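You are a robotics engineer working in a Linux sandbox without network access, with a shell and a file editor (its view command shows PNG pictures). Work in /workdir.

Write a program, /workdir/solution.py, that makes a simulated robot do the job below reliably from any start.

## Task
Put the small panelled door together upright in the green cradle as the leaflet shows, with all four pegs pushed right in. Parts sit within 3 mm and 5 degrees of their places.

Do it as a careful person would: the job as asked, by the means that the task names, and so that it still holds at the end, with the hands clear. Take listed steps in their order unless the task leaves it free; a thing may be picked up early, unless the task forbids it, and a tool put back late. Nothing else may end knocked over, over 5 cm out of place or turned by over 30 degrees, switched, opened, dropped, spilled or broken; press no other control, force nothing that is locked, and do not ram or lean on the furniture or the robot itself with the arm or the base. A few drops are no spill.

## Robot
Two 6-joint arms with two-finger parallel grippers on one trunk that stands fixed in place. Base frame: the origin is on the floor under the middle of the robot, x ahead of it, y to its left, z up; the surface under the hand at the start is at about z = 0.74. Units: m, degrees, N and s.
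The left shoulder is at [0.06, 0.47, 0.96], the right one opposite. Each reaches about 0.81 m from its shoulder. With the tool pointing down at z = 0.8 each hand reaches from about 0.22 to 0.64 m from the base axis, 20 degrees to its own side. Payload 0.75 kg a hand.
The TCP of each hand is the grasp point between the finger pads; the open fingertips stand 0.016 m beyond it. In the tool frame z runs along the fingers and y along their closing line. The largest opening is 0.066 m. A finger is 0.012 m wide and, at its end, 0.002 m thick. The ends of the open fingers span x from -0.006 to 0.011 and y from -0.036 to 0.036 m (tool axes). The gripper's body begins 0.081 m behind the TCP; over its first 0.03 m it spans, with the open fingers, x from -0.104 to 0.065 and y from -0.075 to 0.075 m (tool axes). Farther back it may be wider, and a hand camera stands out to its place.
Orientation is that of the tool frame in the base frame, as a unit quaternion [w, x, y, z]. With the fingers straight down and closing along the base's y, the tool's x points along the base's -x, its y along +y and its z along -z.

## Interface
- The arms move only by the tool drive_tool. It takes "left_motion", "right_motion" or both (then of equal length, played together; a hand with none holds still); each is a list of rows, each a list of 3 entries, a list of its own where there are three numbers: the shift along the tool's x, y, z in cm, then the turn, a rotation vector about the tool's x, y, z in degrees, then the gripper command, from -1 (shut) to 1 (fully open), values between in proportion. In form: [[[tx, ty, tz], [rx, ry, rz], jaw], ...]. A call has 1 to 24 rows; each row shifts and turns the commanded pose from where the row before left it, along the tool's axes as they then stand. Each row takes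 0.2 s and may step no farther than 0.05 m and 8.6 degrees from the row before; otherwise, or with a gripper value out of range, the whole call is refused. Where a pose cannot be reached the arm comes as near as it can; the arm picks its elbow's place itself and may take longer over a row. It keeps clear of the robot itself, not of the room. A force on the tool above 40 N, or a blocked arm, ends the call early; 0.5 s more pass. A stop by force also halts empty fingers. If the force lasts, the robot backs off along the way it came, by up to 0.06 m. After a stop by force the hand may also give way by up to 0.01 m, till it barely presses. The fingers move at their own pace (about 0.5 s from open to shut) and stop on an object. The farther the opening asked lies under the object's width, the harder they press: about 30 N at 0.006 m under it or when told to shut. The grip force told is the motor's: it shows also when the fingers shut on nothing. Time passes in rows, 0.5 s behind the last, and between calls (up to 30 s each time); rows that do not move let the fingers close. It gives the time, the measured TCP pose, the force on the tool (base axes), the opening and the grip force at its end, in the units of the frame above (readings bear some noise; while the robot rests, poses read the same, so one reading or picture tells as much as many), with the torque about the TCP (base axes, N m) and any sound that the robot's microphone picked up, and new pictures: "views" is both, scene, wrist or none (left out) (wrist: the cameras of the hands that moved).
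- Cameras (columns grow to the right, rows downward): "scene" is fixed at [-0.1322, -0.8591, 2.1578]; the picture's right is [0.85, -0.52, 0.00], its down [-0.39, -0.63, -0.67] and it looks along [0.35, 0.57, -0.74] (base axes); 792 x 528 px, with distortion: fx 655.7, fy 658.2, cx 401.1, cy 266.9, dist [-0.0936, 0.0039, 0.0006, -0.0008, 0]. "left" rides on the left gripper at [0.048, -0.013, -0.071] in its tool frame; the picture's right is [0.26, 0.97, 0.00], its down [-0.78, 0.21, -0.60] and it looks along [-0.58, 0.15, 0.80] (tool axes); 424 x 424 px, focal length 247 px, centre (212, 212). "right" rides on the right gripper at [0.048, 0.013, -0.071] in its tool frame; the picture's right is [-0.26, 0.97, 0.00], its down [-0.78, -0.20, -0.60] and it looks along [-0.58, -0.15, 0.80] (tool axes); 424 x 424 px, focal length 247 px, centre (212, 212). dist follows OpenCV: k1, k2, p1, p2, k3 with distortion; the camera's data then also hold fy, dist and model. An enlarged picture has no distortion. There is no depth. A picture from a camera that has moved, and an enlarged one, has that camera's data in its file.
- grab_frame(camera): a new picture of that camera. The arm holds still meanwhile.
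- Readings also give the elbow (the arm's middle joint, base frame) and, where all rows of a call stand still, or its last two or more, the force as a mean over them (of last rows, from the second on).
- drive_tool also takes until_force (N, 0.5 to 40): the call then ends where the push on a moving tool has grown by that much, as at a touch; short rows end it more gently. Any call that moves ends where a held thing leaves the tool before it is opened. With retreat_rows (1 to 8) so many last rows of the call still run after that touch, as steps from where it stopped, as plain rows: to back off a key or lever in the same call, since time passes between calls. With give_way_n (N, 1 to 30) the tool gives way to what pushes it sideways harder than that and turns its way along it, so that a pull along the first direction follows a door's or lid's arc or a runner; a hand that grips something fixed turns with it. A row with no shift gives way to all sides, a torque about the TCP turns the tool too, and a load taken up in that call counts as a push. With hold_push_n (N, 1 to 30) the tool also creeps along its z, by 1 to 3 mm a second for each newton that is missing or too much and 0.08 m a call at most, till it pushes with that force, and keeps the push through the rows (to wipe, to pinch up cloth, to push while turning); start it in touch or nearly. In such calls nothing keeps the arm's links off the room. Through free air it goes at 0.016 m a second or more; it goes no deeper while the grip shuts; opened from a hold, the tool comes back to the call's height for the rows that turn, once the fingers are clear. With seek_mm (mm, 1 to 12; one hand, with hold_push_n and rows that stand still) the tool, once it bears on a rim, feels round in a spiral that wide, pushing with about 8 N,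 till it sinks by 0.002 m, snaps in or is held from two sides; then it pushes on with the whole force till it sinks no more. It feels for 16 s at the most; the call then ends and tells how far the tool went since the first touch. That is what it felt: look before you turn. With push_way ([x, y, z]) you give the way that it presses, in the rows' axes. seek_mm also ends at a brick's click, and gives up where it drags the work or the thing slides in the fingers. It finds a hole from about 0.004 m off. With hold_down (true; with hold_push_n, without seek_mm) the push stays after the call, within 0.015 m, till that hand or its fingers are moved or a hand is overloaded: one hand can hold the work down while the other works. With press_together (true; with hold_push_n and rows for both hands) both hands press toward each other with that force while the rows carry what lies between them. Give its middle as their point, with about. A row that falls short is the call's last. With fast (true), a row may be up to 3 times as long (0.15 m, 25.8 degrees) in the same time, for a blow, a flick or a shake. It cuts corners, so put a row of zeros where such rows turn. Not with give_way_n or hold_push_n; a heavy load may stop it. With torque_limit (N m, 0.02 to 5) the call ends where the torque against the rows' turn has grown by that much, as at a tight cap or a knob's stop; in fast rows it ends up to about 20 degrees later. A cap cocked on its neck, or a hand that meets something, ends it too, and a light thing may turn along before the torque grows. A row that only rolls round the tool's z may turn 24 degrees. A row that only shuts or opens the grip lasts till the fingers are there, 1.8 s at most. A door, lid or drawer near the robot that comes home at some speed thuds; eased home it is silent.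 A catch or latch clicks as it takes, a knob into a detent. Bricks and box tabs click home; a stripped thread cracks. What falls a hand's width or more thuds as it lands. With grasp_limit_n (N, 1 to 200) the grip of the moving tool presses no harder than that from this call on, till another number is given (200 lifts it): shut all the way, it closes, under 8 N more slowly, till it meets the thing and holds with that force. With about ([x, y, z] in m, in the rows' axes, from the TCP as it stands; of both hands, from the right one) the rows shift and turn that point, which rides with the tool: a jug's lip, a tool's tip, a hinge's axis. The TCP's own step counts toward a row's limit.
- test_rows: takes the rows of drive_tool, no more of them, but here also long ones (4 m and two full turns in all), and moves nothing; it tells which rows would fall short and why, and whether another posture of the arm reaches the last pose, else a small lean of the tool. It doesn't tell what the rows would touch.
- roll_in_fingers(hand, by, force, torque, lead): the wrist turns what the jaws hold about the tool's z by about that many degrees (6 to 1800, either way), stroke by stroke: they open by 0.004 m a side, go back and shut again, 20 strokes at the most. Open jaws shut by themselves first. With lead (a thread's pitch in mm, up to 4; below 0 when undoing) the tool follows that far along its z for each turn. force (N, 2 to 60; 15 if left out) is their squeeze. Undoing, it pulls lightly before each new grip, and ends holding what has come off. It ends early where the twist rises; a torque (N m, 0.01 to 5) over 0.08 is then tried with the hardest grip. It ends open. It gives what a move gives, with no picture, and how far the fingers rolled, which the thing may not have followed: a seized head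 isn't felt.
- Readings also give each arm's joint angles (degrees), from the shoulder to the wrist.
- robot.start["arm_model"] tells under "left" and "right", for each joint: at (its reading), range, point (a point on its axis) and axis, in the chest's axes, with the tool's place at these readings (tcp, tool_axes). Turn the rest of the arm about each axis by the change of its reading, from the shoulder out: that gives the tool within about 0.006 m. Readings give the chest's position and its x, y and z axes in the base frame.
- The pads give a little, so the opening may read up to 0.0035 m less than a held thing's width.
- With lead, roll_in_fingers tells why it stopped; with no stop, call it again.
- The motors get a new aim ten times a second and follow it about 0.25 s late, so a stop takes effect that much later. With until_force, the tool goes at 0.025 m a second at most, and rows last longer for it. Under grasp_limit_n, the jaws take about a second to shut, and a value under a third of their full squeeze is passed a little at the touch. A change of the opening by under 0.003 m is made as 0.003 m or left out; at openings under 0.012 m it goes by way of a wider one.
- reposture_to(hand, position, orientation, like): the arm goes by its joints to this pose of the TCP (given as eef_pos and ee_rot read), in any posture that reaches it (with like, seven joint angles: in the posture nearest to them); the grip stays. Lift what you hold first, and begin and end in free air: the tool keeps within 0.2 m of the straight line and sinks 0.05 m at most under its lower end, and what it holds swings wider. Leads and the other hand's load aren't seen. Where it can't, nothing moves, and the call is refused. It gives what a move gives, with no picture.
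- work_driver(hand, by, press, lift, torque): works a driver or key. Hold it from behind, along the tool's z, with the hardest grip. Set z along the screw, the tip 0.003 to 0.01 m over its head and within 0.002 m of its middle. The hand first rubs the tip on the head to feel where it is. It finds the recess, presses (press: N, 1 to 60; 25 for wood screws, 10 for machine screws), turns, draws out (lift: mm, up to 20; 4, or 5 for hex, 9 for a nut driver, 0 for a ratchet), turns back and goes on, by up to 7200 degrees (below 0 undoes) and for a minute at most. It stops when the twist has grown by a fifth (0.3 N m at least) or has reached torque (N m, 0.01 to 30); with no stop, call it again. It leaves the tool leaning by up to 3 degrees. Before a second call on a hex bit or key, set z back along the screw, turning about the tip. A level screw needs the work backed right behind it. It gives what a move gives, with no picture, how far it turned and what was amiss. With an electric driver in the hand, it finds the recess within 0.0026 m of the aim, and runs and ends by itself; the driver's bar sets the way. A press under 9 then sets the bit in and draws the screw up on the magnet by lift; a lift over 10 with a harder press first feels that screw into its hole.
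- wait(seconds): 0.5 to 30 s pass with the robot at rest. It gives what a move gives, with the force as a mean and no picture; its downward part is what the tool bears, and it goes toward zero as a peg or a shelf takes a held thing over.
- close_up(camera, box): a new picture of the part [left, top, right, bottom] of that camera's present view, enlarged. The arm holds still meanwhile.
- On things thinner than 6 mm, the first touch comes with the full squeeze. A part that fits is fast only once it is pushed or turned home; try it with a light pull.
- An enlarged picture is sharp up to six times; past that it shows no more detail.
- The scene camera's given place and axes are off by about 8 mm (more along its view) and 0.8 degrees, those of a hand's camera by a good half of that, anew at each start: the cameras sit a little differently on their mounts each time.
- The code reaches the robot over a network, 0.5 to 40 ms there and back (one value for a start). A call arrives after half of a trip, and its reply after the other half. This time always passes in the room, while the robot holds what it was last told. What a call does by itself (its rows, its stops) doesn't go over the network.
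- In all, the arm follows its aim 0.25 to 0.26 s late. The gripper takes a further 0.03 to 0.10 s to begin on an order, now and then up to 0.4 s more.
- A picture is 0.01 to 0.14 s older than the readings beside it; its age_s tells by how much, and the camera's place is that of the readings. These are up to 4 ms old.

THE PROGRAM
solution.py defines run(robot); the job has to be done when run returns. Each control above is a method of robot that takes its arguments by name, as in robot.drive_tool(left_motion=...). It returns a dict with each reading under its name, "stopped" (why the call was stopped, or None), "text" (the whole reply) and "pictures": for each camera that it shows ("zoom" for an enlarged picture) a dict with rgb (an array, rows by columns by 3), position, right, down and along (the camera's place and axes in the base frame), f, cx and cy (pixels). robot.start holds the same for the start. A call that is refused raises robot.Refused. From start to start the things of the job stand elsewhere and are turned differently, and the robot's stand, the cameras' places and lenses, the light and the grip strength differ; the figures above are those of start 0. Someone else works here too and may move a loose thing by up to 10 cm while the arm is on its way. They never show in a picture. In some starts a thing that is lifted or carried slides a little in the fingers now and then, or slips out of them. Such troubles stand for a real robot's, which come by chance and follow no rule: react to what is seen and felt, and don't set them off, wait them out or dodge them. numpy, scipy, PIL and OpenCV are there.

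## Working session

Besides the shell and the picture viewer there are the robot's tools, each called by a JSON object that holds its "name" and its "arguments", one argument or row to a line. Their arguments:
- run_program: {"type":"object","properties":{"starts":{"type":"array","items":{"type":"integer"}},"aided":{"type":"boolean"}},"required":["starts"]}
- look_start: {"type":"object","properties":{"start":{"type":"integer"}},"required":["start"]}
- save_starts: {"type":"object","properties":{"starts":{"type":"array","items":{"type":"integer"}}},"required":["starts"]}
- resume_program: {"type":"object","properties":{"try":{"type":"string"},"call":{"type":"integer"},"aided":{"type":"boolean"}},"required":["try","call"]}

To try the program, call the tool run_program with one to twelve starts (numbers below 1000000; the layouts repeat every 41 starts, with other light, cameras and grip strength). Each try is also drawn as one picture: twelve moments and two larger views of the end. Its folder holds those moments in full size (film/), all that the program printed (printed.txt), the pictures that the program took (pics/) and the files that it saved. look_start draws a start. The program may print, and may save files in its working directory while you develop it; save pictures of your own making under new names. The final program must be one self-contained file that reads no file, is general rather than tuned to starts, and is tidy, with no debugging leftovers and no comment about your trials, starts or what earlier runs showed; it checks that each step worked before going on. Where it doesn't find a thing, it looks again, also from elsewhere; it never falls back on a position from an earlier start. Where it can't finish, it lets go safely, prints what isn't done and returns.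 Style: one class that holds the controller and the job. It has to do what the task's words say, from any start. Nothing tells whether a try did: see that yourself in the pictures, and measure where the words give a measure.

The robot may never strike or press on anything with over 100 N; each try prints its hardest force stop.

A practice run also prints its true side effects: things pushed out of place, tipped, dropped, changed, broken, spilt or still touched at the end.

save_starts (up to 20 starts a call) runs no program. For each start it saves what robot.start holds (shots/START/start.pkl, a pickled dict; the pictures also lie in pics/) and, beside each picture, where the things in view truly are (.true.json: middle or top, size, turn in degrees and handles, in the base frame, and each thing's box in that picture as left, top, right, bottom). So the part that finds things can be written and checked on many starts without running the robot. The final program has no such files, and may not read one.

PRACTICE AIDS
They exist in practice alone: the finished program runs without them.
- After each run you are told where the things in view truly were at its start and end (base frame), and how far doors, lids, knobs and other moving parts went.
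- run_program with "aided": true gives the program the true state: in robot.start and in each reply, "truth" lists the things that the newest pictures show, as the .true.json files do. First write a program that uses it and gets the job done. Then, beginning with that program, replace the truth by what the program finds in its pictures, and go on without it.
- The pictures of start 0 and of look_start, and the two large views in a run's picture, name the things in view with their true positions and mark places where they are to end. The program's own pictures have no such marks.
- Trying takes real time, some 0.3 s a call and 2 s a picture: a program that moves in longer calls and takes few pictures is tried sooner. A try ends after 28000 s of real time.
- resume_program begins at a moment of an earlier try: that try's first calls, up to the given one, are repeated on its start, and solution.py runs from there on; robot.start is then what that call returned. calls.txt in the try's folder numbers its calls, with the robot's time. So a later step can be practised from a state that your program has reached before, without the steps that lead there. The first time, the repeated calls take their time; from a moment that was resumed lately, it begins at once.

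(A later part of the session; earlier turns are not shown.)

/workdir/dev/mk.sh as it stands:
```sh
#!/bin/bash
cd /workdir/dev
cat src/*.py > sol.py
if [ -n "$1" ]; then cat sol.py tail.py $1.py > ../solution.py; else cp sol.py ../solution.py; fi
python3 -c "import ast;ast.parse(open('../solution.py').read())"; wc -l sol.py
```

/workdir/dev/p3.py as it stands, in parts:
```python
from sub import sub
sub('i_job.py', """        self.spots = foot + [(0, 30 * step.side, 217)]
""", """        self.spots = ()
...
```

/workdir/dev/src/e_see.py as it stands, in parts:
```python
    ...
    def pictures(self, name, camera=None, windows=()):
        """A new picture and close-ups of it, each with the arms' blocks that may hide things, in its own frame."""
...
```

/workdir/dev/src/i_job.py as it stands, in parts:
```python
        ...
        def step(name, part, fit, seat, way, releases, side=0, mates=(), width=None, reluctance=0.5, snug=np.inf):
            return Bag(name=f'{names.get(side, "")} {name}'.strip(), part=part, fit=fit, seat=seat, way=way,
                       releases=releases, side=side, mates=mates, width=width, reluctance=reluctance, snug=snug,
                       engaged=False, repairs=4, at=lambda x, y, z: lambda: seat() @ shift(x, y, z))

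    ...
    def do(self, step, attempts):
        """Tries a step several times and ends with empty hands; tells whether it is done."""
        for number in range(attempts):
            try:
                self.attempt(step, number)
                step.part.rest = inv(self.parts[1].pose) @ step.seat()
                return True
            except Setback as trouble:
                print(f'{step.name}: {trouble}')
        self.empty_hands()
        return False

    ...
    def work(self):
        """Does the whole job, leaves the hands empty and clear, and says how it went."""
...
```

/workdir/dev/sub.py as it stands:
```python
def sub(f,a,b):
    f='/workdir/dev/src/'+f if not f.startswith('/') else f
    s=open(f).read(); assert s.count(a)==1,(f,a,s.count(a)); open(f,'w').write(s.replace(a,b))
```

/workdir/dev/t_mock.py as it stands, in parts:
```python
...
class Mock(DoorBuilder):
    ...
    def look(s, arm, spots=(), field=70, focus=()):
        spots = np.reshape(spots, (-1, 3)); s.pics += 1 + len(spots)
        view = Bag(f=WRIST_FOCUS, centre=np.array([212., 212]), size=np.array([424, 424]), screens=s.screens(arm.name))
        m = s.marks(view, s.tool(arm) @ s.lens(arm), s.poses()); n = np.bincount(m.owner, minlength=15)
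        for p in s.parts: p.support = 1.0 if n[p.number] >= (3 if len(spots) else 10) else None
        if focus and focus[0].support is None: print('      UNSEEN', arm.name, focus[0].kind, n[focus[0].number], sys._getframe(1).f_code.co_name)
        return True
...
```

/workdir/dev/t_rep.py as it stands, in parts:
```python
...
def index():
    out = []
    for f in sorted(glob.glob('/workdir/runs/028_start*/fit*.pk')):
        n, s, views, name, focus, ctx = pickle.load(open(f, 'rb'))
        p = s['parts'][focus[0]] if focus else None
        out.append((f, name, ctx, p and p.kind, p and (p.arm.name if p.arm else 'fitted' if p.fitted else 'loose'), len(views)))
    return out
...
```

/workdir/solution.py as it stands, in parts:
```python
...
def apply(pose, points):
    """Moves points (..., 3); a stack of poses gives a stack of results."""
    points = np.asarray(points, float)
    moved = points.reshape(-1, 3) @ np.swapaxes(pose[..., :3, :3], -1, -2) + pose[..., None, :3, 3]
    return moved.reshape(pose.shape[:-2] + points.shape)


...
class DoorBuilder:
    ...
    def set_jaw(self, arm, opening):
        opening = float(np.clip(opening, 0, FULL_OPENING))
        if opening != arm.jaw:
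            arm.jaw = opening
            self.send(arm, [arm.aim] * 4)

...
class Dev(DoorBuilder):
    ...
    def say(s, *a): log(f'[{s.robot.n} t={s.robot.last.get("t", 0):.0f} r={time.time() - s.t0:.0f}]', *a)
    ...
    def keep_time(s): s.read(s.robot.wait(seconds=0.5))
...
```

```bash
cd /workdir/dev; sed -i 's/view = Bag(f=WRIST_FOCUS, centre=np.array(\[212., 212\]), size=np.array(\[424, 424\]), screens=s.screens(arm.name))/view = Bag(f=WRIST.f, centre=np.array([212., 212]), size=np.array([424, 424]), screens=apply(inv(s.tool(arm) @ s.lens(arm)), np.concatenate([s.body(a, loaded=False)[:4 if a is arm else None] for a in s.arms])))/' t_mock.py
show(){ grep -v "stops so far" /workdir/runs/029_start$1/log.txt | awk "/$2/{p=1} p{print substr(\$0,1,165)} /$3/{p=0}"; }
show 41 "plan left lower peg" "SETBACK"; echo; show 42 "plan right upper peg" "SETBACK" | grep -v "look\|focus" | head -50; echo;  show 50 "plan right upper peg" "STEP 11" | tail -22
```

```text
[221 t=489 r=322] plan left lower peg  cost 9.9 lift 0 dt=0.8 [('left', 14.0, array([ 0.,  2., 24.]), array([ 0.  ,  0.61, -0.79]))] None
[227 t=502 r=328] look left True q=0.85 n=1 dt=0.2 cam [ 0.14  0.19  0.22 -0.   -0.01 -0.04] weak {} 
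        focus 0.79 [ 0.    0.03  0.01  0.13 -0.13 -0.  ] sd [0.12 0.14 0.08 0.25 0.24 0.48]
[230 t=509 r=331] take left peg support 0.7898305084656518 opening 12.9 [ 0.14 -0.    1.02 -0.    0.01 -0.  ]
[237 t=529 r=344] look right True q=0.89 n=1 dt=0.9 cam [-0.35  0.35 -0.15  0.1   0.04 -0.02] weak {'stile4': 0.53} 
        focus 0.99 [ 0.33  0.41 -0.64 -0.17 -0.53 -1.33] sd [0.52 0.99 0.68 0.45 0.39 1.59]
[241 t=534 r=348] look right True q=0.85 n=1 dt=0.4 cam [-0.23  0.18 -0.17  0.05  0.02  0.02] weak {'stile4': 0.53} 
        focus None [ 0.01  0.01  0.02 -0.    0.01  0.  ] sd [0.54 1.   0.7  0.45 0.39 1.59]
[243 t=539 r=350] SETBACK left lower peg 0 the peg is not to be seen in the hand | offset [-0.38  0.97 35.87  0.23  0.19 -0.12]
[243 t=539 r=351] plan left lower peg  cost 3.0 lift 0 dt=0.5 [('left', 14.0, array([-1., -1., 27.]), array([-0.57,  0.25, -0.78]))] None
[248 t=547 r=357] look right True q=0.89 n=1 dt=0.7 cam [ 0.04  0.13 -0.08 -0.03 -0.02 -0.05] weak {} 
        focus 0.97 [-0.02  0.58 -0.05  0.01 -0.58  0.  ] sd [0.7  1.09 0.45 0.64 0.46 2.17]
[252 t=553 r=363] look right True q=0.91 n=1 dt=0.5 cam [ 0.07  0.16 -0.08 -0.03 -0.01 -0.01] weak {} 
        focus 0.99 [-0.16 -0.68  0.26  0.1   0.16  0.32] sd [0.46 0.71 0.36 0.39 0.28 2.08]
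[253 t=556 r=364]     hover [-1.11 -0.48 -0.27 -0.04  0.05  0.11] F [ 0.7  0.  -1.4] w 12.6
[254 t=558 r=366]     press [ 2.97 -0.29  0.28 -0.24 -0.07 -0.08] F [-4.   3.5  1.2] w 12.6
[255 t=560 r=368]     press [ 2.73 -0.53 -0.6  -0.2  -0.07 -0.12] F [-3.6  4.8  2. ] w 12.6
[258 t=566 r=374]     lowered [ 0.76 -0.38 -0.79 -0.1   0.21 -0.11] F [-3.1  2.5 -0.9] w 12.6
[260 t=566 r=375] look right True q=0.89 n=1 dt=0.3 cam [ 0.05  0.    0.01 -0.05  0.02 -0.05] weak {} 
        focus 1.0 [-0.04 -0.21  0.23  0.16  0.05  0.09] sd [0.43 0.64 0.39 0.36 0.27 1.99]
[264 t=572 r=381] look right True q=0.87 n=2 dt=2.3 cam [-0.17 -0.01 -0.14 -0.02 -0.01 -0.03] weak {} 
        focus 0.71 [-0.08  0.13 -0.57  0.08 -2.68  0.63] sd [0.22 0.35 0.17 0.38 0.34 0.29]
[264 t=572 r=381] STEP 4 True MB 424 offset [-0.55  0.02  0.16  0.53 -2.56  0.  ] peg true [ -6. 107.  58.] yaw -97.0 tilt 93 est-true [ 0.33  0.35 -0.5 ] rot [  0.2
[265 t=576 r=382] CHECKPOINT 4
[265 t=576 r=383] plan muntin  cost 3.3 lift 0 dt=0.5 [('left', 30.0, array([-3.,  0., 45.]), array([ 0.61,  0.  , -0.79]))] None
[270 t=583 r=386] look left True q=0.92 n=1 dt=0.2 cam [-0.   -0.1   0.1   0.    0.04 -0.07] weak {'bottom rail2': 0.05} 
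        focus 0.96 [-0.02 -0.02 -0.   -0.03  0.01 -0.01] sd [0.08 0.09 0.07 0.05 0.05 0.09]
[275 t=594 r=391] take left muntin support 0.9554043839734054 opening 29.2 [ 0.87 -0.    0.16  0.    0.23  0.  ]
[288 t=635 r=416] look right True q=0.93 n=1 dt=1.3 cam [ 0.15 -0.18  0.09  0.01  0.03  0.  ] weak {} 
        focus 0.88 [-0.04  0.09 -0.73  0.69 -0.13  0.48] sd [0.23 0.39 0.26 0.37 0.22 0.18]
[291 t=641 r=421] look right True q=0.93 n=1 dt=0.8 cam [ 0.22 -0.16  0.1   0.03 -0.02  0.03] weak {'peg12': 0.51} 
        focus 0.91 [-0.04  0.03 -0.01  0.06 -0.1  -0.06] sd [0.2  0.26 0.2  0.23 0.16 0.13]
[293 t=645 r=423]     hover [-0.38  0.17  1.69  0.07  0.07 -0.05] F [ 1.2 -2.4 -0.7] w 28.9
[294 t=648 r=424]     press [ 0.22 -0.23 -2.8   0.11  0.02 -0.2 ] F [-0.8  1.5  1.7] w 28.9
[296 t=651 r=428]     lowered [ 0.24 -1.17 -0.34 -0.08  0.06 -0.32] F [ 5.3 -6.7 -0.7] w 28.9
[298 t=651 r=429] look right True q=0.92 n=1 dt=0.8 cam [ 0.1  -0.13  0.06  0.04  0.01 -0.05] weak {} 
        focus 0.92 [ 0.    0.1  -0.05 -0.11  0.01  0.03] sd [0.18 0.23 0.19 0.2  0.14 0.1 ]
[301 t=654 r=434] look right True q=0.90 n=1 dt=0.8 cam [ 0.13 -0.12  0.21 -0.01 -0.02 -0.01] weak {} 
        focus 0.91 [ 0.03  0.13 -0.05 -0.08  0.02  0.  ] sd [0.15 0.2  0.16 0.18 0.13 0.09]
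[301 t=654 r=434]     aimed [ 0.06 -0.27 -0.34 -0.15  0.2  -0.04] F [ 4.2 -6.3 -2.8] w 28.9
[305 t=660 r=439] look right True q=0.91 n=1 dt=0.8 cam [-0.08 -0.1   0.13  0.01  0.02  0.01] weak {} 
        focus 0.88 [ 0.47 -0.47 -0.03 -0.06  0.08  0.2 ] sd [0.2  0.23 0.1  0.26 0.21 0.16]
[305 t=660 r=439] STEP 5 True MB 424 offset [ 0.46 -0.4  -0.03 -0.06  0.08  0.18] muntin true [  1.  -1. 145.] yaw -90.0 tilt 90 est-true [-0.1   0.43 -0.53] rot [-0
[306 t=662 r=439] CHECKPOINT 5
[306 t=662 r=440] plan right dark panel  cost 5.3 lift 0 dt=0.4 [('right', 44.7, array([  1.,   0., 126.]), array([ 0.97,  0.  , -0.26]))] None
[313 t=682 r=447] look right True q=0.95 n=1 dt=0.2 cam [0.05 0.24 0.42 0.03 0.05 0.02] weak {} 
        focus 0.99 [ 0.01 -0.01  0.01  0.    0.    0.  ] sd [0.14 0.14 0.06 0.06 0.07 0.09]
[321 t=698 r=454] take right panel support 0.9908214777375365 opening 43.9 [ 1.13 -0.    0.2  -0.    0.35 -0.  ]
[331 t=728 r=472] look left True q=0.93 n=1 dt=1.6 cam [-0.08  0.04 -0.    0.01 -0.02 -0.02] weak {} 
        focus 1.0 [-0.13  0.13 -0.23  0.05  0.05 -0.05] sd [1.11 1.48 0.28 0.46 0.41 0.47]
[333 t=728 r=474] look right True q=0.88 n=1 dt=0.4 cam [ 0.04  0.24  0.4   0.08 -0.01 -0.04] weak {}
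[336 t=734 r=479] look left True q=0.94 n=1 dt=0.9 cam [ 0.01  0.28  0.23  0.02 -0.02 -0.06] weak {} 
        focus 1.0 [-0.16 -0.18  0.07 -0.03 -0.02  0.1 ] sd [0.22 0.3  0.11 0.12 0.12 0.18]
[338 t=734 r=480] look right True q=0.91 n=1 dt=0.3 cam [0.11 0.21 0.22 0.05 0.06 0.04] weak {}
[341 t=740 r=483]     hover [-0.02 -0.72  1.37 -0.1  -0.1  -0.11] F [ 1.8  2.9 -0.9] w 43.9
[342 t=743 r=485]     press [ 0.07 -0.1  -4.23  0.02 -0.06 -0.23] F [-1.8 -2.5  1.5] w 43.9
[344 t=749 r=490]     lean 0.5 [-0.34  6.14 -0.27 -0.15 -0.11  0.11] F [-1.9 -3.8 -0.7] w 43.9
[345 t=752 r=492]     slid [-0.25  0.78 -0.79 -0.27 -0.07  0.38] F [ 4.   7.5 -2.5] w 43.9
[347 t=752 r=493] look left True q=0.95 n=1 dt=0.7 cam [-0.03 -0.06  0.23 -0.02 -0.02  0.01] weak {} 
        focus 0.98 [ 0.15  0.1  -0.01  0.02 -0.01  0.09] sd [0.25 0.31 0.26 0.11 0.1  0.16]
[349 t=752 r=495] look right True q=0.92 n=1 dt=0.2 cam [ 0.19  0.34  0.2   0.11 -0.05 -0.01] weak {}
[350 t=756 r=497]     final [ 0.02 -0.05 -0.1  -0.05 -0.19  0.09] F [ 0.   0.1 -0.7] w 43.9
[354 t=761 r=502] look left True q=0.94 n=1 dt=0.9 cam [-0.07  0.02  0.14 -0.04 -0.04 -0.04] weak {} 
        focus 1.0 [-0.34 -0.1  -0.   -0.02 -0.05  0.24] sd [0.69 0.81 0.11 0.3  0.33 0.96]
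[354 t=761 r=502] STEP 6 True MB 424 offset [-0.15 -0.07 -0.   -0.02 -0.05  0.31] panel true [  0. -76. 145.] yaw -90.0 tilt 90 est-true [ 0.    0.21 -0.55] rot [-0.
[355 t=763 r=503] CHECKPOINT 6
[355 t=763 r=505] plan left dark panel  cost 12.4 lift 0 dt=2.0 [('right', 6.5, array([  0., -10.,  45.]), array([ 0.  ,  0.97, -0.26])), ('left', 44.7, array([  1.,
[364 t=787 r=516] look right True q=0.86 n=1 dt=0.3 cam [-0.14  0.23 -0.02  0.03  0.1  -0.06] weak {'bottom rail2': 0.51} 
        focus 0.98 [-0.04  0.03 -0.01 -0.02 -0.01 -0.03] sd [0.13 0.22 0.07 0.12 0.08 0.11]
[372 t=804 r=522] take right panel support 0.9802531645519987 opening 6.1000000000000005 [ 0.04  0.   -0.35  0.    0.1   0.  ]
[379 t=827 r=538] look left True q=0.92 n=1 dt=1.4 cam [ 0.29 -0.08  0.04  0.02 -0.    0.03] weak {} 
        focus 0.97 [ 0.66  0.35  0.41  0.12  0.54 -0.12] sd [1.41 0.5  0.22 0.22 0.81 1.59]
[388 t=847 r=548] take left panel support 0.9681274900359836 opening 43.9 [ 0.1  -0.   -0.02  0.    0.1  -0.  ]
[399 t=880 r=567] look right True q=0.89 n=1 dt=1.3 cam [ 0.09  0.07  0.11 -0.04  0.    0.03] weak {} 
        focus 0.95 [-0.58 -0.26  0.37 -0.22 -0.58 -0.56] sd [0.57 2.12 0.82 0.8  0.26 0.3 ]
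[401 t=880 r=569] look left True q=0.95 n=1 dt=0.5 cam [ 0.24 -0.13  0.08  0.05  0.    0.02] weak {}
[406 t=890 r=576] look right True q=0.90 n=1 dt=0.9 cam [ 0.11  0.01 -0.1  -0.02 -0.01  0.01] weak {} 
        focus 0.93 [-0.25  0.12 -0.04  0.06 -0.05  0.02] sd [0.22 0.49 0.22 0.25 0.17 0.17]
[408 t=890 r=577] look left True q=0.97 n=1 dt=0.2 cam [ 0.11 -0.26  0.03 -0.03 -0.01  0.01] weak {}
[411 t=896 r=581]     hover [-0.48  0.6   0.93  0.14  0.11 -0.  ] F [-1.8  1.6 -0.7] w 43.9
[412 t=898 r=582]     press [-0.36  0.79 -3.69  0.29  0.2   0.06] F [-2.4  3.   2.2] w 43.9
[415 t=906 r=588]     lean 0.5 [-0.69 -6.09 -1.12  0.09  0.2  -0.07] F [-3.6  3.3 -1.1] w 43.9
[416 t=909 r=590]     slid [-0.82 -1.7  -0.73 -0.04  0.25 -0.37] F [ 3.9 -6.9 -2.4] w 43.9
[418 t=909 r=592] look right True q=0.89 n=1 dt=1.0 cam [-0.08  0.07  0.07 -0.03 -0.01  0.03] weak {} 
        focus 0.95 [ 0.13 -0.09 -0.   -0.03 -0.   -0.  ] sd [0.26 0.46 0.3  0.2  0.15 0.15]
[420 t=909 r=593] look left True q=0.95 n=1 dt=0.2 cam [ 0.18 -0.1   0.1  -0.01  0.02  0.  ] weak {}
[421 t=914 r=596]     final [-0.04  0.15 -0.87  0.05  0.14  0.01] F [ 1.1 -0.3 -0.5] w 43.9
[425 t=920 r=601] look right True q=0.91 n=1 dt=1.0 cam [ 0.05  0.05 -0.22 -0.05  0.02  0.01] weak {} 
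        focus 0.95 [ 0.31 -0.08 -0.    0.03  0.19  0.25] sd [0.57 1.02 0.11 0.33 0.27 1.  ]
[425 t=920 r=601] STEP 7 True MB 437 offset [ 0.32 -0.3  -0.    0.03  0.19  0.24] panel true [  1.  75. 145.] yaw -90.0 tilt 90 est-true [-0.01  0.38 -0.55] rot [0.0
[426 t=922 r=602] CHECKPOINT 7
[426 t=922 r=604] plan right light panel  cost 7.8 lift 31 dt=1.7 [('right', 44.7, array([  3.,   0., 126.]), array([ 0.87,  0.  , -0.5 ]))] None
[431 t=937 r=610] look right True q=0.94 n=1 dt=0.2 cam [-0.07 -0.01  0.16  0.    0.07  0.  ] weak {} 
        focus 0.99 [-0.    0.01 -0.01 -0.01 -0.02  0.02] sd [0.19 0.18 0.08 0.09 0.1  0.16]
[437 t=950 r=615] take right panel support 0.9901912702256489 opening 43.9 [-0.73 -0.    0.11  0.   -0.17 -0.  ]
[447 t=979 r=634] look left True q=0.93 n=1 dt=1.2 cam [ 0.28  0.15  0.35  0.02 -0.   -0.03] weak {} 
        focus 1.0 [-1.7   0.39  0.32  0.34  0.04  0.73] sd [0.71 2.12 0.82 0.97 0.51 0.8 ]
[449 t=979 r=636] look right True q=0.87 n=1 dt=0.6 cam [ 0.36  0.26  0.14  0.01 -0.05 -0.01] weak {}
[452 t=984 r=639] look left True q=0.91 n=1 dt=0.7 cam [ 0.12  0.25  0.31  0.06 -0.   -0.05] weak {} 
        focus 0.99 [-0.15  0.03 -0.18 -0.    0.    0.07] sd [0.23 0.36 0.19 0.14 0.11 0.18]
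[454 t=984 r=642] look right True q=0.84 n=2 dt=1.6 cam [ 0.35  0.21  0.15 -0.05 -0.06 -0.02] weak {}
[456 t=991 r=645]     hover [-0.24  0.31  1.11 -0.03  0.28  0.1 ] F [-4.6 -6.3 -3.5] w 43.9
[457 t=993 r=646]     press [ 0.02  1.18 -3.51  0.05  0.33 -0.01] F [ 5.5 10.5  2.5] w 43.9
[460 t=999 r=651]     hover [ 1.04  0.72  4.84  0.1  -0.11  0.27] F [1.7 3.4 2.7] w 43.9
[461 t=1002 r=653]     press [ 0.3   0.46 -4.3  -0.23  0.13  0.24] F [ 6.4 11.3  2.5] w 43.9
[463 t=1011 r=661]     down [-0.88  0.21  1.11 -0.06 -0.14  0.28] F [ 0.4 -0.2 -0.4] w 43.9
[467 t=1017 r=668] look left True q=0.90 n=1 dt=0.9 cam [-0.1   0.16 -0.16 -0.   -0.03  0.06] weak {'panel9': 0.47} 
        focus 0.99 [ 0.41  0.16  0.29  0.01 -0.04  0.03] sd [0.31 0.39 0.22 0.12 0.11 0.19]
[469 t=1017 r=672] look right True q=0.86 n=2 dt=1.5 cam [ 0.09  0.12  0.17  0.07 -0.01 -0.01] weak {}
[472 t=1022 r=677] look left True q=0.90 n=1 dt=1.1 cam [-0.11  0.19 -0.09 -0.   -0.05  0.  ] weak {'panel9': 0.24} 
        focus 0.99 [ 0.03 -0.01  0.02  0.   -0.    0.01] sd [0.18 0.26 0.14 0.1  0.07 0.17]
[474 t=1022 r=680] look right True q=0.83 n=2 dt=1.6 cam [ 0.13  0.1  -0.1   0.09 -0.09  0.04] weak {}
[474 t=1022 r=680]     aimed [ 0.17 -0.34  0.21 -0.09 -0.27 -0.19] F [-3.1 -5.3 -1.6] w 43.9
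[482 t=1037 r=689] look right True q=0.90 n=1 dt=1.9 cam [-0.19 -0.04  0.19  0.   -0.    0.03] weak {} 
        focus 0.99 [ 0.35 -0.94  0.04  0.07  0.32  0.4 ] sd [0.69 0.71 0.08 0.21 0.27 0.48]
[482 t=1037 r=690] STEP 8 True MB 437 offset [ 0.7  -0.59  0.04  0.07  0.32  0.37] panel true [  0. -31. 145.] yaw -91.0 tilt 90 est-true [ 0.98  0.5  -0.51] rot [0.
[483 t=1040 r=691] CHECKPOINT 8
[483 t=1040 r=694] plan left light panel  cost 8.3 lift 31 dt=2.0 [('right', 44.7, array([  3.,   0., 126.]), array([1., 0., 0.]))] None
[487 t=1048 r=697] look right True q=0.78 n=1 dt=0.2 cam [ 0.06  0.09  0.2   0.02  0.04 -0.04] weak {} 
        focus 0.73 [ 0.   -0.01  0.    0.02  0.   -0.  ] sd [0.14 0.14 0.07 0.07 0.08 0.13]
[493 t=1061 r=703] take right panel support 0.730446310204461 opening 43.9 [-0.    0.   -0.09  0.    0.21 -0.  ]
[501 t=1083 r=716] look left True q=0.95 n=1 dt=1.2 cam [-0.17  0.02 -0.05 -0.04  0.01  0.  ] weak {} 
        focus 0.99 [-0.69  0.5   1.19  0.37  0.14 -0.26] sd [0.77 2.24 1.4  0.94 0.34 0.37]
[503 t=1083 r=718] look right True q=0.89 n=1 dt=0.4 cam [ 0.01  0.26 -0.1   0.01 -0.    0.06] weak {'peg13': 0.54}
[509 t=1094 r=727] look left True q=0.94 n=2 dt=2.4 cam [-0.05  0.03  0.3   0.06  0.02 -0.03] weak {'bottom rail2': 0.53} 
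        focus 0.98 [ 0.05 -0.1   0.12 -0.01 -0.02  0.08] sd [0.21 0.32 0.2  0.14 0.12 0.15]
[511 t=1094 r=729] look right True q=0.73 n=1 dt=0.2 cam [-0.12 -0.08  0.21  0.06 -0.05  0.06] weak {'panel9': 0.47}
[512 t=1098 r=730]     hover [-0.41  0.09  1.4  -0.01  0.1   0.08] F [-1.5 -2.7 -1.8] w 43.9
[513 t=1100 r=732]     press [-0.14  0.21 -2.97  0.11 -0.05  0.03] F [1.1 2.9 1.3] w 43.9
[515 t=1104 r=733]     hover [-0.08 -0.42  1.16 -0.11 -0.02  0.01] F [-3.2 -6.3 -1.3] w 43.9
[516 t=1106 r=735]     press [-0.46 -0.5  -4.1  -0.2   0.07  0.03] F [3.6 6.7 0.7] w 43.9
[519 t=1118 r=743]     down [ 0.19  0.9   1.28  0.16  0.03 -0.07] F [ 0.1 -1.1 -1.3] w 43.9
[523 t=1124 r=751] look left True q=0.94 n=1 dt=0.9 cam [ 0.05  0.1   0.04 -0.02 -0.02  0.03] weak {} 
        focus 1.0 [ 0.24  0.21  0.02  0.02 -0.02 -0.  ] sd [0.3  0.36 0.21 0.12 0.13 0.16]
[525 t=1124 r=753] look right True q=0.93 n=1 dt=0.3 cam [ 0.1   0.09  0.21  0.05 -0.02 -0.03] weak {}
[528 t=1127 r=757] look left True q=0.91 n=1 dt=0.8 cam [ 0.14  0.15 -0.02 -0.   -0.01  0.04] weak {} 
        focus 1.0 [ 0.02  0.    0.04 -0.01 -0.01  0.01] sd [0.17 0.21 0.12 0.08 0.11 0.16]
[530 t=1127 r=758] look right True q=0.94 n=1 dt=0.2 cam [ 0.07  0.04  0.09  0.1  -0.02  0.02] weak {}
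[530 t=1127 r=758]     aimed [ 0.09  0.17  0.88 -0.02  0.15  0.12] F [-3.  -6.2 -0.8] w 43.9
[536 t=1136 r=767] look left True q=0.90 n=1 dt=1.7 cam [-0.12  0.15 -0.06  0.03 -0.01  0.06] weak {} 
        focus 0.99 [-0.2  -0.14  0.07 -0.11 -0.12 -1.  ] sd [0.64 0.81 0.09 0.25 0.26 0.43]
[536 t=1136 r=768] STEP 9 True MB 437 offset [-0.25 -0.31  0.07 -0.11 -0.12 -0.99] panel true [  1.  29. 145.] yaw -90.0 tilt 90 est-true [-0.57  0.15 -0.48] rot [-0
[537 t=1139 r=769] CHECKPOINT 9
[537 t=1139 r=769] plan top rail  cost 4.6 lift 0 dt=0.2 [('left', 20.0, array([ 0., 30.,  9.]), array([ 0.  , -0.61, -0.79]))] None
[543 t=1155 r=776] look left True q=0.86 n=1 dt=0.2 cam [-0.09  0.   -0.53 -0.01  0.06  0.02] weak {} 
        focus 0.81 [-0.01  0.   -0.   -0.   -0.    0.  ] sd [0.03 0.05 0.04 0.02 0.03 0.01]
[547 t=1165 r=780] take left top rail support 0.8125218607876448 opening 19.400000000000002 [-0.66 -0.    0.46  0.   -0.1  -0.  ]
[556 t=1186 r=799] look right True q=0.77 n=3 dt=5.5 cam [ 0.35 -0.08 -0.06  0.01  0.01  0.09] weak {} 
        focus 0.67 [-0.66  0.66 -0.34 -0.18  0.46  1.12] sd [0.28 0.33 0.15 0.05 0.1  0.07]
[558 t=1186 r=803] look left True q=0.71 n=1 dt=0.4 cam [-0.38  0.61 -0.98  0.01  0.02 -0.02] weak {'top rail3': 0.16, 'panel7': 0.45}
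[566 t=1204 r=817] look right True q=0.81 n=3 dt=4.5 cam [ 0.62  0.23  0.12  0.05 -0.04  0.2 ] weak {'bottom rail2': 0.52, 'stile5': 0.51} 
        focus 0.94 [ 1.48 -0.06 -0.13  0.05 -0.38 -0.89] sd [0.17 0.24 0.15 0.06 0.07 0.04]
[568 t=1204 r=823] look left True q=0.88 n=2 dt=1.4 cam [-0.62  0.31 -0.12  0.14  0.05 -0.1 ] weak {}
[572 t=1219 r=828]     hover [ 0.65 -0.65 -0.07  0.11  0.03  0.06] F [ 2.8 -1.6  0.2] w 19.4
[573 t=1221 r=829]     press [ 0.67 -0.79 -2.47  0.19 -0.03 -0.07] F [11.6 -8.   2.8] w 19.4
[576 t=1227 r=835]     shifted [ 0.04  0.22  0.33 -0.15 -0.15  0.03] F [ 6.3 -4.6  1.5] w 19.4
[579 t=1227 r=839] look right True q=0.89 n=2 dt=2.2 cam [ 0.29 -0.12 -0.06 -0.   -0.02  0.11] weak {} 
        focus 0.96 [-0.15  0.01 -0.16  0.09  0.04 -0.01] sd [0.21 0.26 0.15 0.04 0.06 0.04]
[581 t=1227 r=842] look left True q=0.84 n=1 dt=0.3 cam [-0.48  0.32 -0.01 -0.08  0.11 -0.03] weak {'bottom rail2': 0.36, 'stile4': 0.51}
[584 t=1235 r=847]     hover [ 0.16  0.4  -0.13 -0.02  0.22  0.17] F [ 9.7 -5.6  1.8] w 19.4
[585 t=1236 r=849]     press [ 0.32  0.53 -1.9  -0.06 -0.04  0.03] F [ 9.1 -6.1  0.8] w 19.4
[588 t=1244 r=857]     level [ 0.72  0.07 -0.96  0.18 -0.17  0.2 ] F [ 4.9 -1.9 -1.4] w 19.4
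[591 t=1244 r=860] look right True q=0.88 n=1 dt=1.8 cam [0.31 0.14 0.2  0.04 0.02 0.04] weak {} 
        focus 0.95 [ 0.11 -0.01 -0.01  0.04 -0.05  0.02] sd [0.22 0.27 0.14 0.04 0.07 0.04]
[593 t=1244 r=863] look left True q=0.92 n=1 dt=0.3 cam [-0.39 -0.06 -0.12  0.02  0.14  0.01] weak {}
[593 t=1244 r=863]     hover [-0.36 -0.22  3.1   0.21 -0.24  0.36] F [ 4.9 -1.9 -1.4] w 19.4
[594 t=1249 r=866]     press [ 0.17 -0.85 -2.11 -0.14 -0.14 -0.02] F [ 0.9 -1.4  1.7] w 19.4
[596 t=1253 r=870]     lowered [-1.27 -0.45 -0.1  -0.19  0.03 -0.12] F [ 0.4 -0.4  0.3] w 19.4
[599 t=1253 r=874] look right True q=0.82 n=1 dt=2.5 cam [-0.29 -0.01  0.54 -0.01  0.06  0.07] weak {} 
        focus 0.88 [ 0.11 -0.2   0.    0.07  0.    0.02] sd [0.17 0.23 0.13 0.04 0.06 0.03]
[601 t=1253 r=878] look left True q=0.86 n=1 dt=0.3 cam [-0.41  0.06 -0.16  0.01  0.16  0.05] weak {}
[606 t=1262 r=885] look right True q=0.85 n=1 dt=2.0 cam [0.34 0.19 0.02 0.04 0.02 0.02] weak {} 
        focus 0.91 [-0.27  1.38 -0.03  0.06  0.1   0.43] sd [0.26 0.37 0.17 0.05 0.1  0.05]
[606 t=1262 r=885] STEP 10 True MB 479 offset [-0.22  1.44 -0.03  0.06  0.1   0.07] top rail true [  1.   0. 228.] yaw -90.0 tilt 90 est-true [-0.25  0.26 -0.03] rot
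[607 t=1265 r=886] CHECKPOINT 10
[607 t=1265 r=886] REPAIR left lower peg [-0.72  0.01  1.77  2.66 -0.6   0.34]
[613 t=1278 r=893] look left True q=0.79 n=1 dt=1.0 cam [ 0.07 -0.22  0.13 -0.02 -0.04  0.05] weak {} 
        focus 0.84 [ 0.43 -0.35 -1.13 -0.33 -2.83 -0.17] sd [0.19 0.27 0.17 0.31 0.33 0.13]
[613 t=1278 r=893] STEP 4 True MB 479 offset [-1.09  0.32  1.21 -0.2  -2.89  0.  ] peg true [ -6. 107.  58.] yaw -108.0 tilt 93 est-true [-0.48 -0.48 -0.65] rot [ -2
[613 t=1278 r=895] plan right upper peg  cost 8.9 lift 0 dt=1.4 [('left', 14.0, array([ 2., -1., 22.]), array([ 0.24, -0.1 , -0.97]))] None
[616 t=1283 r=898] look left True q=0.88 n=1 dt=0.2 cam [-0.16  0.4   0.03 -0.02  0.07  0.01] weak {} 
        focus 0.79 [ 0.01  0.07 -0.05 -0.11 -0.05 -0.02] sd [0.11 0.14 0.07 0.24 0.23 0.48]
[621 t=1295 r=902] take left peg support 0.7885514018599467 opening 12.9 [-0.13 -0.   -0.08  0.    0.18  0.  ]
[629 t=1315 r=914] look right True q=0.83 n=1 dt=0.8 cam [ 0.08  0.22 -0.    0.03 -0.01  0.08] weak {'stile5': 0.44} 
        focus 0.95 [-0.31  0.29  0.51 -0.01 -1.2  -0.63] sd [0.55 0.69 0.34 0.71 0.6  1.63]
[632 t=1319 r=918] look right True q=0.90 n=1 dt=0.5 cam [ 0.03  0.18  0.03 -0.01  0.   -0.01] weak {'bottom rail2': 0.52} 
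        focus 0.95 [-0.07 -0.4   0.42  0.1   0.49  0.51] sd [0.4  0.51 0.29 0.41 0.38 1.62]
[634 t=1324 r=920]     hover [-2.78 -0.13  0.48 -0.04  0.16  0.06] F [-0.6  1.5 -0.1] w 12.6
[635 t=1326 r=921]     press [ 3.24  0.02  0.82 -0.07  0.16 -0.11] F [-4.4  8.1  0.9] w 12.6
[636 t=1328 r=923]     press [ 2.66 -0.03  0.02 -0.06  0.26 -0.17] F [-5.   8.9  0.7] w 12.6
[637 t=1331 r=926]     lowered [ 1.35 -0.56  0.9  -0.05  0.24 -0.14] F [-5.3  9.9  1.2] w 12.6
[639 t=1331 r=928] look right True q=0.88 n=1 dt=0.5 cam [ 0.13  0.06  0.1  -0.01 -0.01  0.  ] weak {} 
        focus 0.96 [-0.03  0.07 -0.13 -0.17 -0.1  -0.06] sd [0.41 0.48 0.32 0.39 0.34 1.58]
[643 t=1338 r=936] look right True q=0.86 n=2 dt=2.2 cam [ 0.05  0.01  0.03 -0.04 -0.    0.04] weak {} 
        focus 0.69 [-1.86  0.54 -0.64  0.01 -2.85 -1.27] sd [0.22 0.34 0.27 0.37 0.33 0.13]
[643 t=1338 r=936] STEP 11 True MB 479 offset [-0.61  0.57  0.21 -1.23 -2.44  0.  ] peg true [  -7. -107.  228.] yaw -56.0 tilt 93 est-true [ 0.37  0.15 -0.57] rot [
[644 t=1341 r=937] CHECKPOINT 11
[644 t=1341 r=938] plan left upper peg  cost 8.3 lift 0 dt=1.2 [('left', 14.0, array([-0.,  0., 22.]), array([-0.,  0., -1.]))] None
[649 t=1353 r=943] look left True q=0.87 n=1 dt=0.2 cam [-0.1   0.11  0.32 -0.01  0.07 -0.02] weak {} 
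        focus 0.8 [ 0.04  0.04 -0.02 -0.31 -0.28  0.01] sd [0.13 0.16 0.08 0.26 0.27 0.48]
[653 t=1362 r=947] take left peg support 0.7986270022791919 opening 12.6 [ 0.34 -0.    0.39 -0.   -0.06 -0.  ]
[660 t=1380 r=959] look right True q=0.88 n=1 dt=0.8 cam [-0.09  0.12 -0.09 -0.03  0.03 -0.03] weak {} 
        focus 0.98 [ 0.51  0.49  0.12  0.05 -0.35  0.02] sd [0.47 0.6  0.33 0.54 0.46 1.61]
[663 t=1384 r=963] look right True q=0.91 n=1 dt=0.3 cam [-0.06  0.06  0.04 -0.05 -0.01 -0.02] weak {} 
        focus 0.99 [ 0.01 -0.    0.05  0.06 -0.02 -0.05] sd [0.36 0.45 0.28 0.37 0.32 1.59]
[665 t=1388 r=965]     hover [-1.55 -0.29 -0.39 -0.11  0.1  -0.17] F [-1.   1.7 -0.7] w 12.6
[666 t=1390 r=966]     press [ 3.9  -0.33 -0.09 -0.2  -0.03 -0.12] F [-3.4  3.7  1.3] w 12.6
[667 t=1392 r=968]     press [ 2.99  0.12 -0.5  -0.16 -0.04 -0.23] F [-3.6  4.8  1.1] w 12.6
[668 t=1395 r=971]     lowered [ 1.79  0.   -0.51 -0.15 -0.04 -0.11] F [-3.9  3.9  1.6] w 12.6
[670 t=1395 r=972] look right True q=0.89 n=1 dt=0.3 cam [-0.13 -0.08  0.05 -0.02  0.01 -0.05] weak {} 
        focus 1.0 [ 0.05 -0.03  0.03 -0.01  0.01 -0.01] sd [0.36 0.46 0.31 0.36 0.31 1.57]
[674 t=1401 r=978] look right True q=0.87 n=2 dt=1.7 cam [ 0.2   0.11 -0.24 -0.03  0.02 -0.02] weak {} 
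        focus 0.72 [-1.79  0.52 -0.5  -0.03 -2.71 -0.08] sd [0.23 0.38 0.27 0.37 0.32 0.14]
[674 t=1401 r=979] STEP 12 True MB 479 offset [-0.44  0.31  0.15 -0.06 -2.31 -0.  ] peg true [ -6. 107. 228.] yaw 77.0 tilt 93 est-true [-0.37  0.36 -0.29] rot [ -0.
[675 t=1404 r=980] CHECKPOINT 12
[675 t=1404 r=980] CHECK_ON {} True
[680 t=1411 r=986] look left True q=0.90 n=1 dt=1.3 cam [ 0.62 -0.15 -0.41 -0.08 -0.05 -0.04] weak {} 
        focus 0.79 [-0.39  0.28 -0.31 -0.   -1.9  -1.1 ] sd [0.19 0.32 0.25 0.34 0.32 0.12]
[684 t=1420 r=992] look right True q=0.87 n=1 dt=1.2 cam [ 0.07 -0.02 -0.19 -0.04 -0.05 -0.02] weak {'bottom rail2': 0.47} 
        focus 0.78 [-0.11  0.14 -0.4   0.05 -2.3  -0.7 ] sd [0.19 0.32 0.23 0.35 0.31 0.12]
[687 t=1424 r=997] look left True q=0.89 n=1 dt=1.3 cam [ 0.05 -0.12 -0.29 -0.03  0.01  0.04] weak {} 
        focus 0.79 [-0.51  0.29 -0.44 -0.06 -2.08 -2.12] sd [0.2  0.25 0.18 0.34 0.33 0.11]
[691 t=1431 r=1002] look right True q=0.84 n=1 dt=1.0 cam [ 0.27 -0.17 -0.13  0.   -0.01 -0.  ] weak {} 
        focus 0.76 [-0.01  0.01 -0.64 -0.04 -2.8  -0.53] sd [0.19 0.26 0.16 0.33 0.31 0.12]
[691 t=1431 r=1002] FINAL 
   left upper peg [-0.32  0.22  0.33 -1.14 -1.89  0.  ] 
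   right upper peg [-0.42  0.47  0.4  -0.99 -2.37  0.  ] 
   left lower peg [-0.5   0.3   0.87 -2.08 -2.15  0.  ] 
   right lower peg [-0.62  0.2   0.65 -0.49 -2.82  0.  ]

[724 t=1495 r=1081] plan right upper peg  cost 9.0 lift 0 dt=1.3 [('left', 14.0, array([ 2., -1., 22.]), array([ 0.24, -0.1 , -0.97]))] None
[735 t=1519 r=1092] take left peg support 0.7912218267996297 opening 12.5 [-0.47  0.    0.09  0.    0.06  0.  ]
[750 t=1552 r=1113]     hover [-1.76 -0.03  0.48 -0.05  0.2   0.08] F [ 0.6 -1.7 -0.2] w 12.5
[751 t=1554 r=1115]     press [ 2.44 -1.58  0.28  0.06  0.06 -0.05] F [-6.2  9.3  1.1] w 12.5
[752 t=1556 r=1117]     press [-2.51 -4.57  0.66  0.08  0.12 -0.54] F [-6.7  9.7  1. ] w 12.5
[753 t=1561 r=1122]     sweep [-1.51 -7.18  0.89 -0.16 -0.19 -1.13] F [-2.3 -0.2  1. ] w 12.5
[754 t=1565 r=1126]     sweep [-0.73 -5.76  1.34 -0.09 -0.15 -0.77] F [-3.3  3.2  1.3] w 12.5
[755 t=1570 r=1131]     sweep [-0.74 -4.24 -1.96  0.27  0.15 -0.43] F [-2.7  2.9  1. ] w 12.5
[759 t=1575 r=1138]     hover [-6.04 -3.35 -0.86 -0.1  -0.03 -0.41] F [-2.8  2.8 -1.5] w 12.5
[760 t=1578 r=1141]     press [-2.05 -4.96  0.35 -0.03  0.14 -0.59] F [-6.1 10.5  0.6] w 12.5
[761 t=1582 r=1146]     sweep [-0.32 -4.78  0.36  0.06 -0.25 -0.61] F [-5.   5.3  1.6] w 12.5
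[762 t=1587 r=1151]     sweep [-0.25 -4.51 -1.59 -0.    0.19 -0.6 ] F [-3.5  2.8 -0.2] w 12.5
[763 t=1592 r=1156]     sweep [ 0.2  -3.09 -1.25 -0.05  0.13 -0.17] F [-2.2  0.4  0.4] w 12.5
[768 t=1598 r=1164]     hover [-6.07 -3.56  2.39 -0.05 -0.16 -0.36] F [-0.5 -2.   0. ] w 12.5
[769 t=1601 r=1167]     press [-2.42 -5.17  2.32 -0.21 -0.15 -0.91] F [-4.5  6.   2.2] w 12.5
[770 t=1606 r=1171]     sweep [-0.38 -4.82  1.61 -0.12 -0.11 -0.52] F [-4.2  0.9  0.1] w 12.5
[771 t=1610 r=1176]     sweep [ 0.66 -5.    1.35 -0.28 -0.16 -0.67] F [-2.9  2.4  1.5] w 12.5
[772 t=1615 r=1181]     sweep [ 1.09 -3.27 -0.11 -0.29  0.05 -0.27] F [-1.3 -3.2 -0.4] w 12.5
[775 t=1622 r=1185] SETBACK right upper peg 0 the peg does not go into its joint | offset [-0.3   0.76 34.32  0.05 -0.07  0.14]
[775 t=1622 r=1186] plan right upper peg  cost 3.0 lift 0 dt=1.2 [('left', 14.0, array([-1., -1., 23.]), array([-0.1 , -0.24, -0.97]))] None
[787 t=1641 r=1201]     hover [-2.22 -0.3  -2.36  0.02  0.3  -0.3 ] F [ 1.  -1.5 -1.9] w 12.5
[788 t=1644 r=1203]     press [ 3.52  0.37  0.44  0.03  0.08 -0.03] F [-5.3  8.9  1.2] w 12.5
[789 t=1646 r=1204]     press [ 3.7   0.67 -0.16 -0.02  0.09  0.18] F [-5.2 10.1  0.5] w 12.5
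[790 t=1648 r=1207]     lowered [ 1.61  0.83 -0.22  0.03  0.21  0.12] F [-2.7  6.4  1. ] w 12.5
[796 t=1656 r=1215] STEP 11 True MB 500 offset [-0.57  0.19  0.1   0.36 -3.14 -0.  ] peg true [  -6. -109.  228.] yaw 71.0 tilt 93 est-true [-0.09  0.66 -0.58] rot [
[797 t=1659 r=1216] CHECKPOINT 11
[797 t=1659 r=1217] plan left upper peg  cost 8.3 lift 0 dt=1.1 [('left', 14.0, array([-0.,  0., 22.]), array([-0.,  0., -1.]))] None
[808 t=1684 r=1228] take left peg support 0.8094144661215912 opening 12.5 [-0.22 -0.    0.42 -0.   -0.15  0.  ]
[823 t=1717 r=1247]     hover [-2.16  0.21 -0.36  0.05 -0.06  0.1 ] F [-0.6  0.7  0.2] w 12.5
[824 t=1719 r=1249]     press [ 3.13  0.55  0.29 -0.01 -0.18 -0.1 ] F [-3.   4.2  1. ] w 12.5
[825 t=1721 r=1251]     press [ 3.15  0.61 -0.09  0.03 -0.22 -0.26] F [-3.7  3.6  1.9] w 12.5
[827 t=1725 r=1256]     lowered [ 2.32  0.07  0.62 -0.28 -0.1   0.02] F [-1.2  0.6 -1.6] w 12.5
[833 t=1732 r=1262] STEP 12 True MB 500 offset [-1.51  1.91 -0.55 -0.01 -2.31  0.75] peg true [ -6. 106. 228.] yaw 74.0 tilt 93 est-true [-0.18  0.65 -0.68] rot [ -0
[834 t=1735 r=1263] CHECKPOINT 12
[834 t=1735 r=1263] CHECK_ON {} True
[851 t=1766 r=1287] FINAL 
   left upper peg [-0.7  -0.41 -0.07 -1.01 -1.91 -0.58] 
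   right upper peg [-0.33 -0.25  0.46  1.54 -2.57 -0.  ] 
   left lower peg [-0.8   1.03  1.43 -1.43 -1.64 -0.58] 
   right lower peg [-0.46 -0.01  1.04  0.72 -2.67  0.  ]

[646 t=1316 r=940]     press [ 0.97 -1.15  0.76 -0.02  0.05 -0.49] F [-5.   9.1  0.4] w 12.5
[647 t=1318 r=942]     press [ 2.37 -1.19  1.18  0.01  0.11 -0.43] F [-4.6 10.   0.6] w 12.5
[650 t=1325 r=948]     lowered [ 1.16 -1.17  1.02  0.14 -0.25 -0.01] F [ 4.  -8.5  0.2] w 12.5
[652 t=1325 r=952] look right True q=0.86 n=3 dt=1.8 cam [-0.54 -2.4  -0.91 -0.28  0.15 -0.31] weak {} 
        focus 0.6 [ 0.04 -0.18 -0.1   0.01 -0.02  0.07] sd [0.35 0.46 0.31 0.36 0.31 1.61]
[656 t=1333 r=961] look right True q=0.88 n=1 dt=1.8 cam [ 0.22  0.04  0.07 -0.   -0.04 -0.07] weak {} 
        focus 0.77 [-5.95  0.2  -0.9   0.09 -5.86  0.53] sd [0.2  0.34 0.27 0.33 0.3  0.13]
[656 t=1333 r=961] SETBACK right upper peg 0 the peg did not settle in its place | offset [-0.82  0.43  3.78  0.38 -5.23  0.01]
[659 t=1337 r=964] look right True q=0.86 n=1 dt=1.1 cam [ 0.34  0.11 -0.04 -0.   -0.02  0.02] weak {'peg14': 0.53} 
        focus 0.74 [-0.05  0.29 -0.76  0.06 -5.07  0.82] sd [0.19 0.31 0.23 0.34 0.3  0.12]
[659 t=1337 r=966] plan right upper peg engaged cost 7.8 lift 0 dt=0.9 [('right', 14.0, array([-2.,  2., 22.]), array([ 0., -0., -1.]))] None
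[667 t=1362 r=977] look right True q=0.82 n=1 dt=0.7 cam [-0.05  0.28  0.1   0.   -0.03 -0.05] weak {'peg13': 0.54} 
        focus 0.74 [ 0.03 -0.2   0.11  0.   -0.2  -0.06] sd [0.13 0.21 0.18 0.25 0.23 0.11]
[673 t=1375 r=982] take right peg support 0.7440543601274738 opening 12.5 [ 0.34 -0.   -0.24  0.    0.04 -0.  ]
[678 t=1383 r=992] look left True q=0.85 n=1 dt=0.2 cam [-0.05  0.23 -0.34 -0.03 -0.03 -0.01] weak {'board0': 0.25} 
        focus 0.93 [ 0.17 -0.15  0.11  0.02 -0.03 -0.2 ] sd [0.32 0.44 0.33 0.64 0.55 0.6 ]
[679 t=1388 r=997]     lowered [ 1.61 -0.38  0.69  0.13  0.13 -0.21] F [-0.2 -1.  -3.9] w 12.5
[681 t=1388 r=998] look left True q=0.89 n=1 dt=0.3 cam [ 0.04  0.18  0.01 -0.05 -0.04  0.04] weak {} 
        focus 1.0 [ 0.02 -0.01 -0.05  0.    0.06  0.11] sd [0.32 0.46 0.29 0.59 0.52 0.6 ]
[685 t=1394 r=1003] look left True q=0.85 n=1 dt=0.9 cam [-0.16  0.32 -0.28  0.01 -0.08 -0.06] weak {} 
        focus 0.78 [-2.36 -0.23 -0.64 -0.03 -3.4  -0.66] sd [0.21 0.44 0.32 0.35 0.32 0.14]
[685 t=1394 r=1003] STEP 11 True MB 470 offset [-0.59 -0.01  0.31 -0.55 -3.03 -0.  ] peg true [  -7. -107.  228.] yaw -73.0 tilt 94 est-true [-0.12 -1.36 -0.61] rot 
```

```bash
cd /workdir/dev; cat > p5.py <<'EOF'
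from sub import sub
sub('i_job.py', """            except Setback as trouble:
                print(f'{step.name}: {trouble}')
""", """            except (Setback, self.robot.Refused, np.linalg.LinAlgError) as trouble:
                print(f'{step.name}: {trouble}')
""")
EOF
python3 p5.py
cat > x8.py <<'EOF'

class Dropper(Dev):
    """drops chosen parts on their way"""
    drops = {}
    armed = None
    def fetch(s, step, plan):
        k = [x is step for x in s.all_steps].index(True)
        if k in s.drops and not step.engaged: s.armed = [step.part, *s.drops.pop(k)]
        super().fetch(step, plan)
    def follow(s, arm, path, pace, touching=False):
        if s.armed and arm.part is s.armed[0] and pace >= 20:
            s.armed[1] -= 1
            if s.armed[1] <= 0:
                share, s.armed = s.armed[2], None
                super().follow(arm, [arm.q + share * (path[0] - arm.q)], pace)
                s.say('DROP', arm.part.kind, 'at', apply(arm.part.pose, arm.part.shape.middle))
                s.set_jaw(arm, arm.opening + 9); arm.aim, arm.command, arm.in_step = arm.aim, arm.command, False
                s.set_jaw(arm, 0)
                s.say('STILL HELD'); return False
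        return super().follow(arm, path, pace, touching)
    def state(s):
        return {k: v for k, v in super().state().items() if k not in ('armed', 'drops')}


def claim():
    for k in range(100):
        with contextlib.suppress(FileExistsError):
            os.mkdir(f'/workdir/dev/claims/{k}'); return k


def run(robot):
    d = Dropper(robot); d.drops = dict(PLANS[claim() % len(PLANS)]); d.say('PLAN', d.drops)
    with contextlib.suppress(SystemExit):
        d.work()
    d.pictures('scene')
    d.keep_time()
EOF
./mk.sh x8; cat >> ../solution.py <<'EOF'
PLANS = [{0: (1, 0.5), 6: (1, 0.6)}, {1: (1, 0.5), 11: (1, 0.5)}, {3: (1, 0.5), 8: (1, 0.5)}, {5: (1, 0.6), 10: (1, 0.5)},
         {2: (1, 0.7), 9: (1, 0.8)}, {4: (1, 0.9), 7: (1, 0.5)}]
EOF
rm -rf claims; mkdir claims
```

```text
2048 sol.py
```

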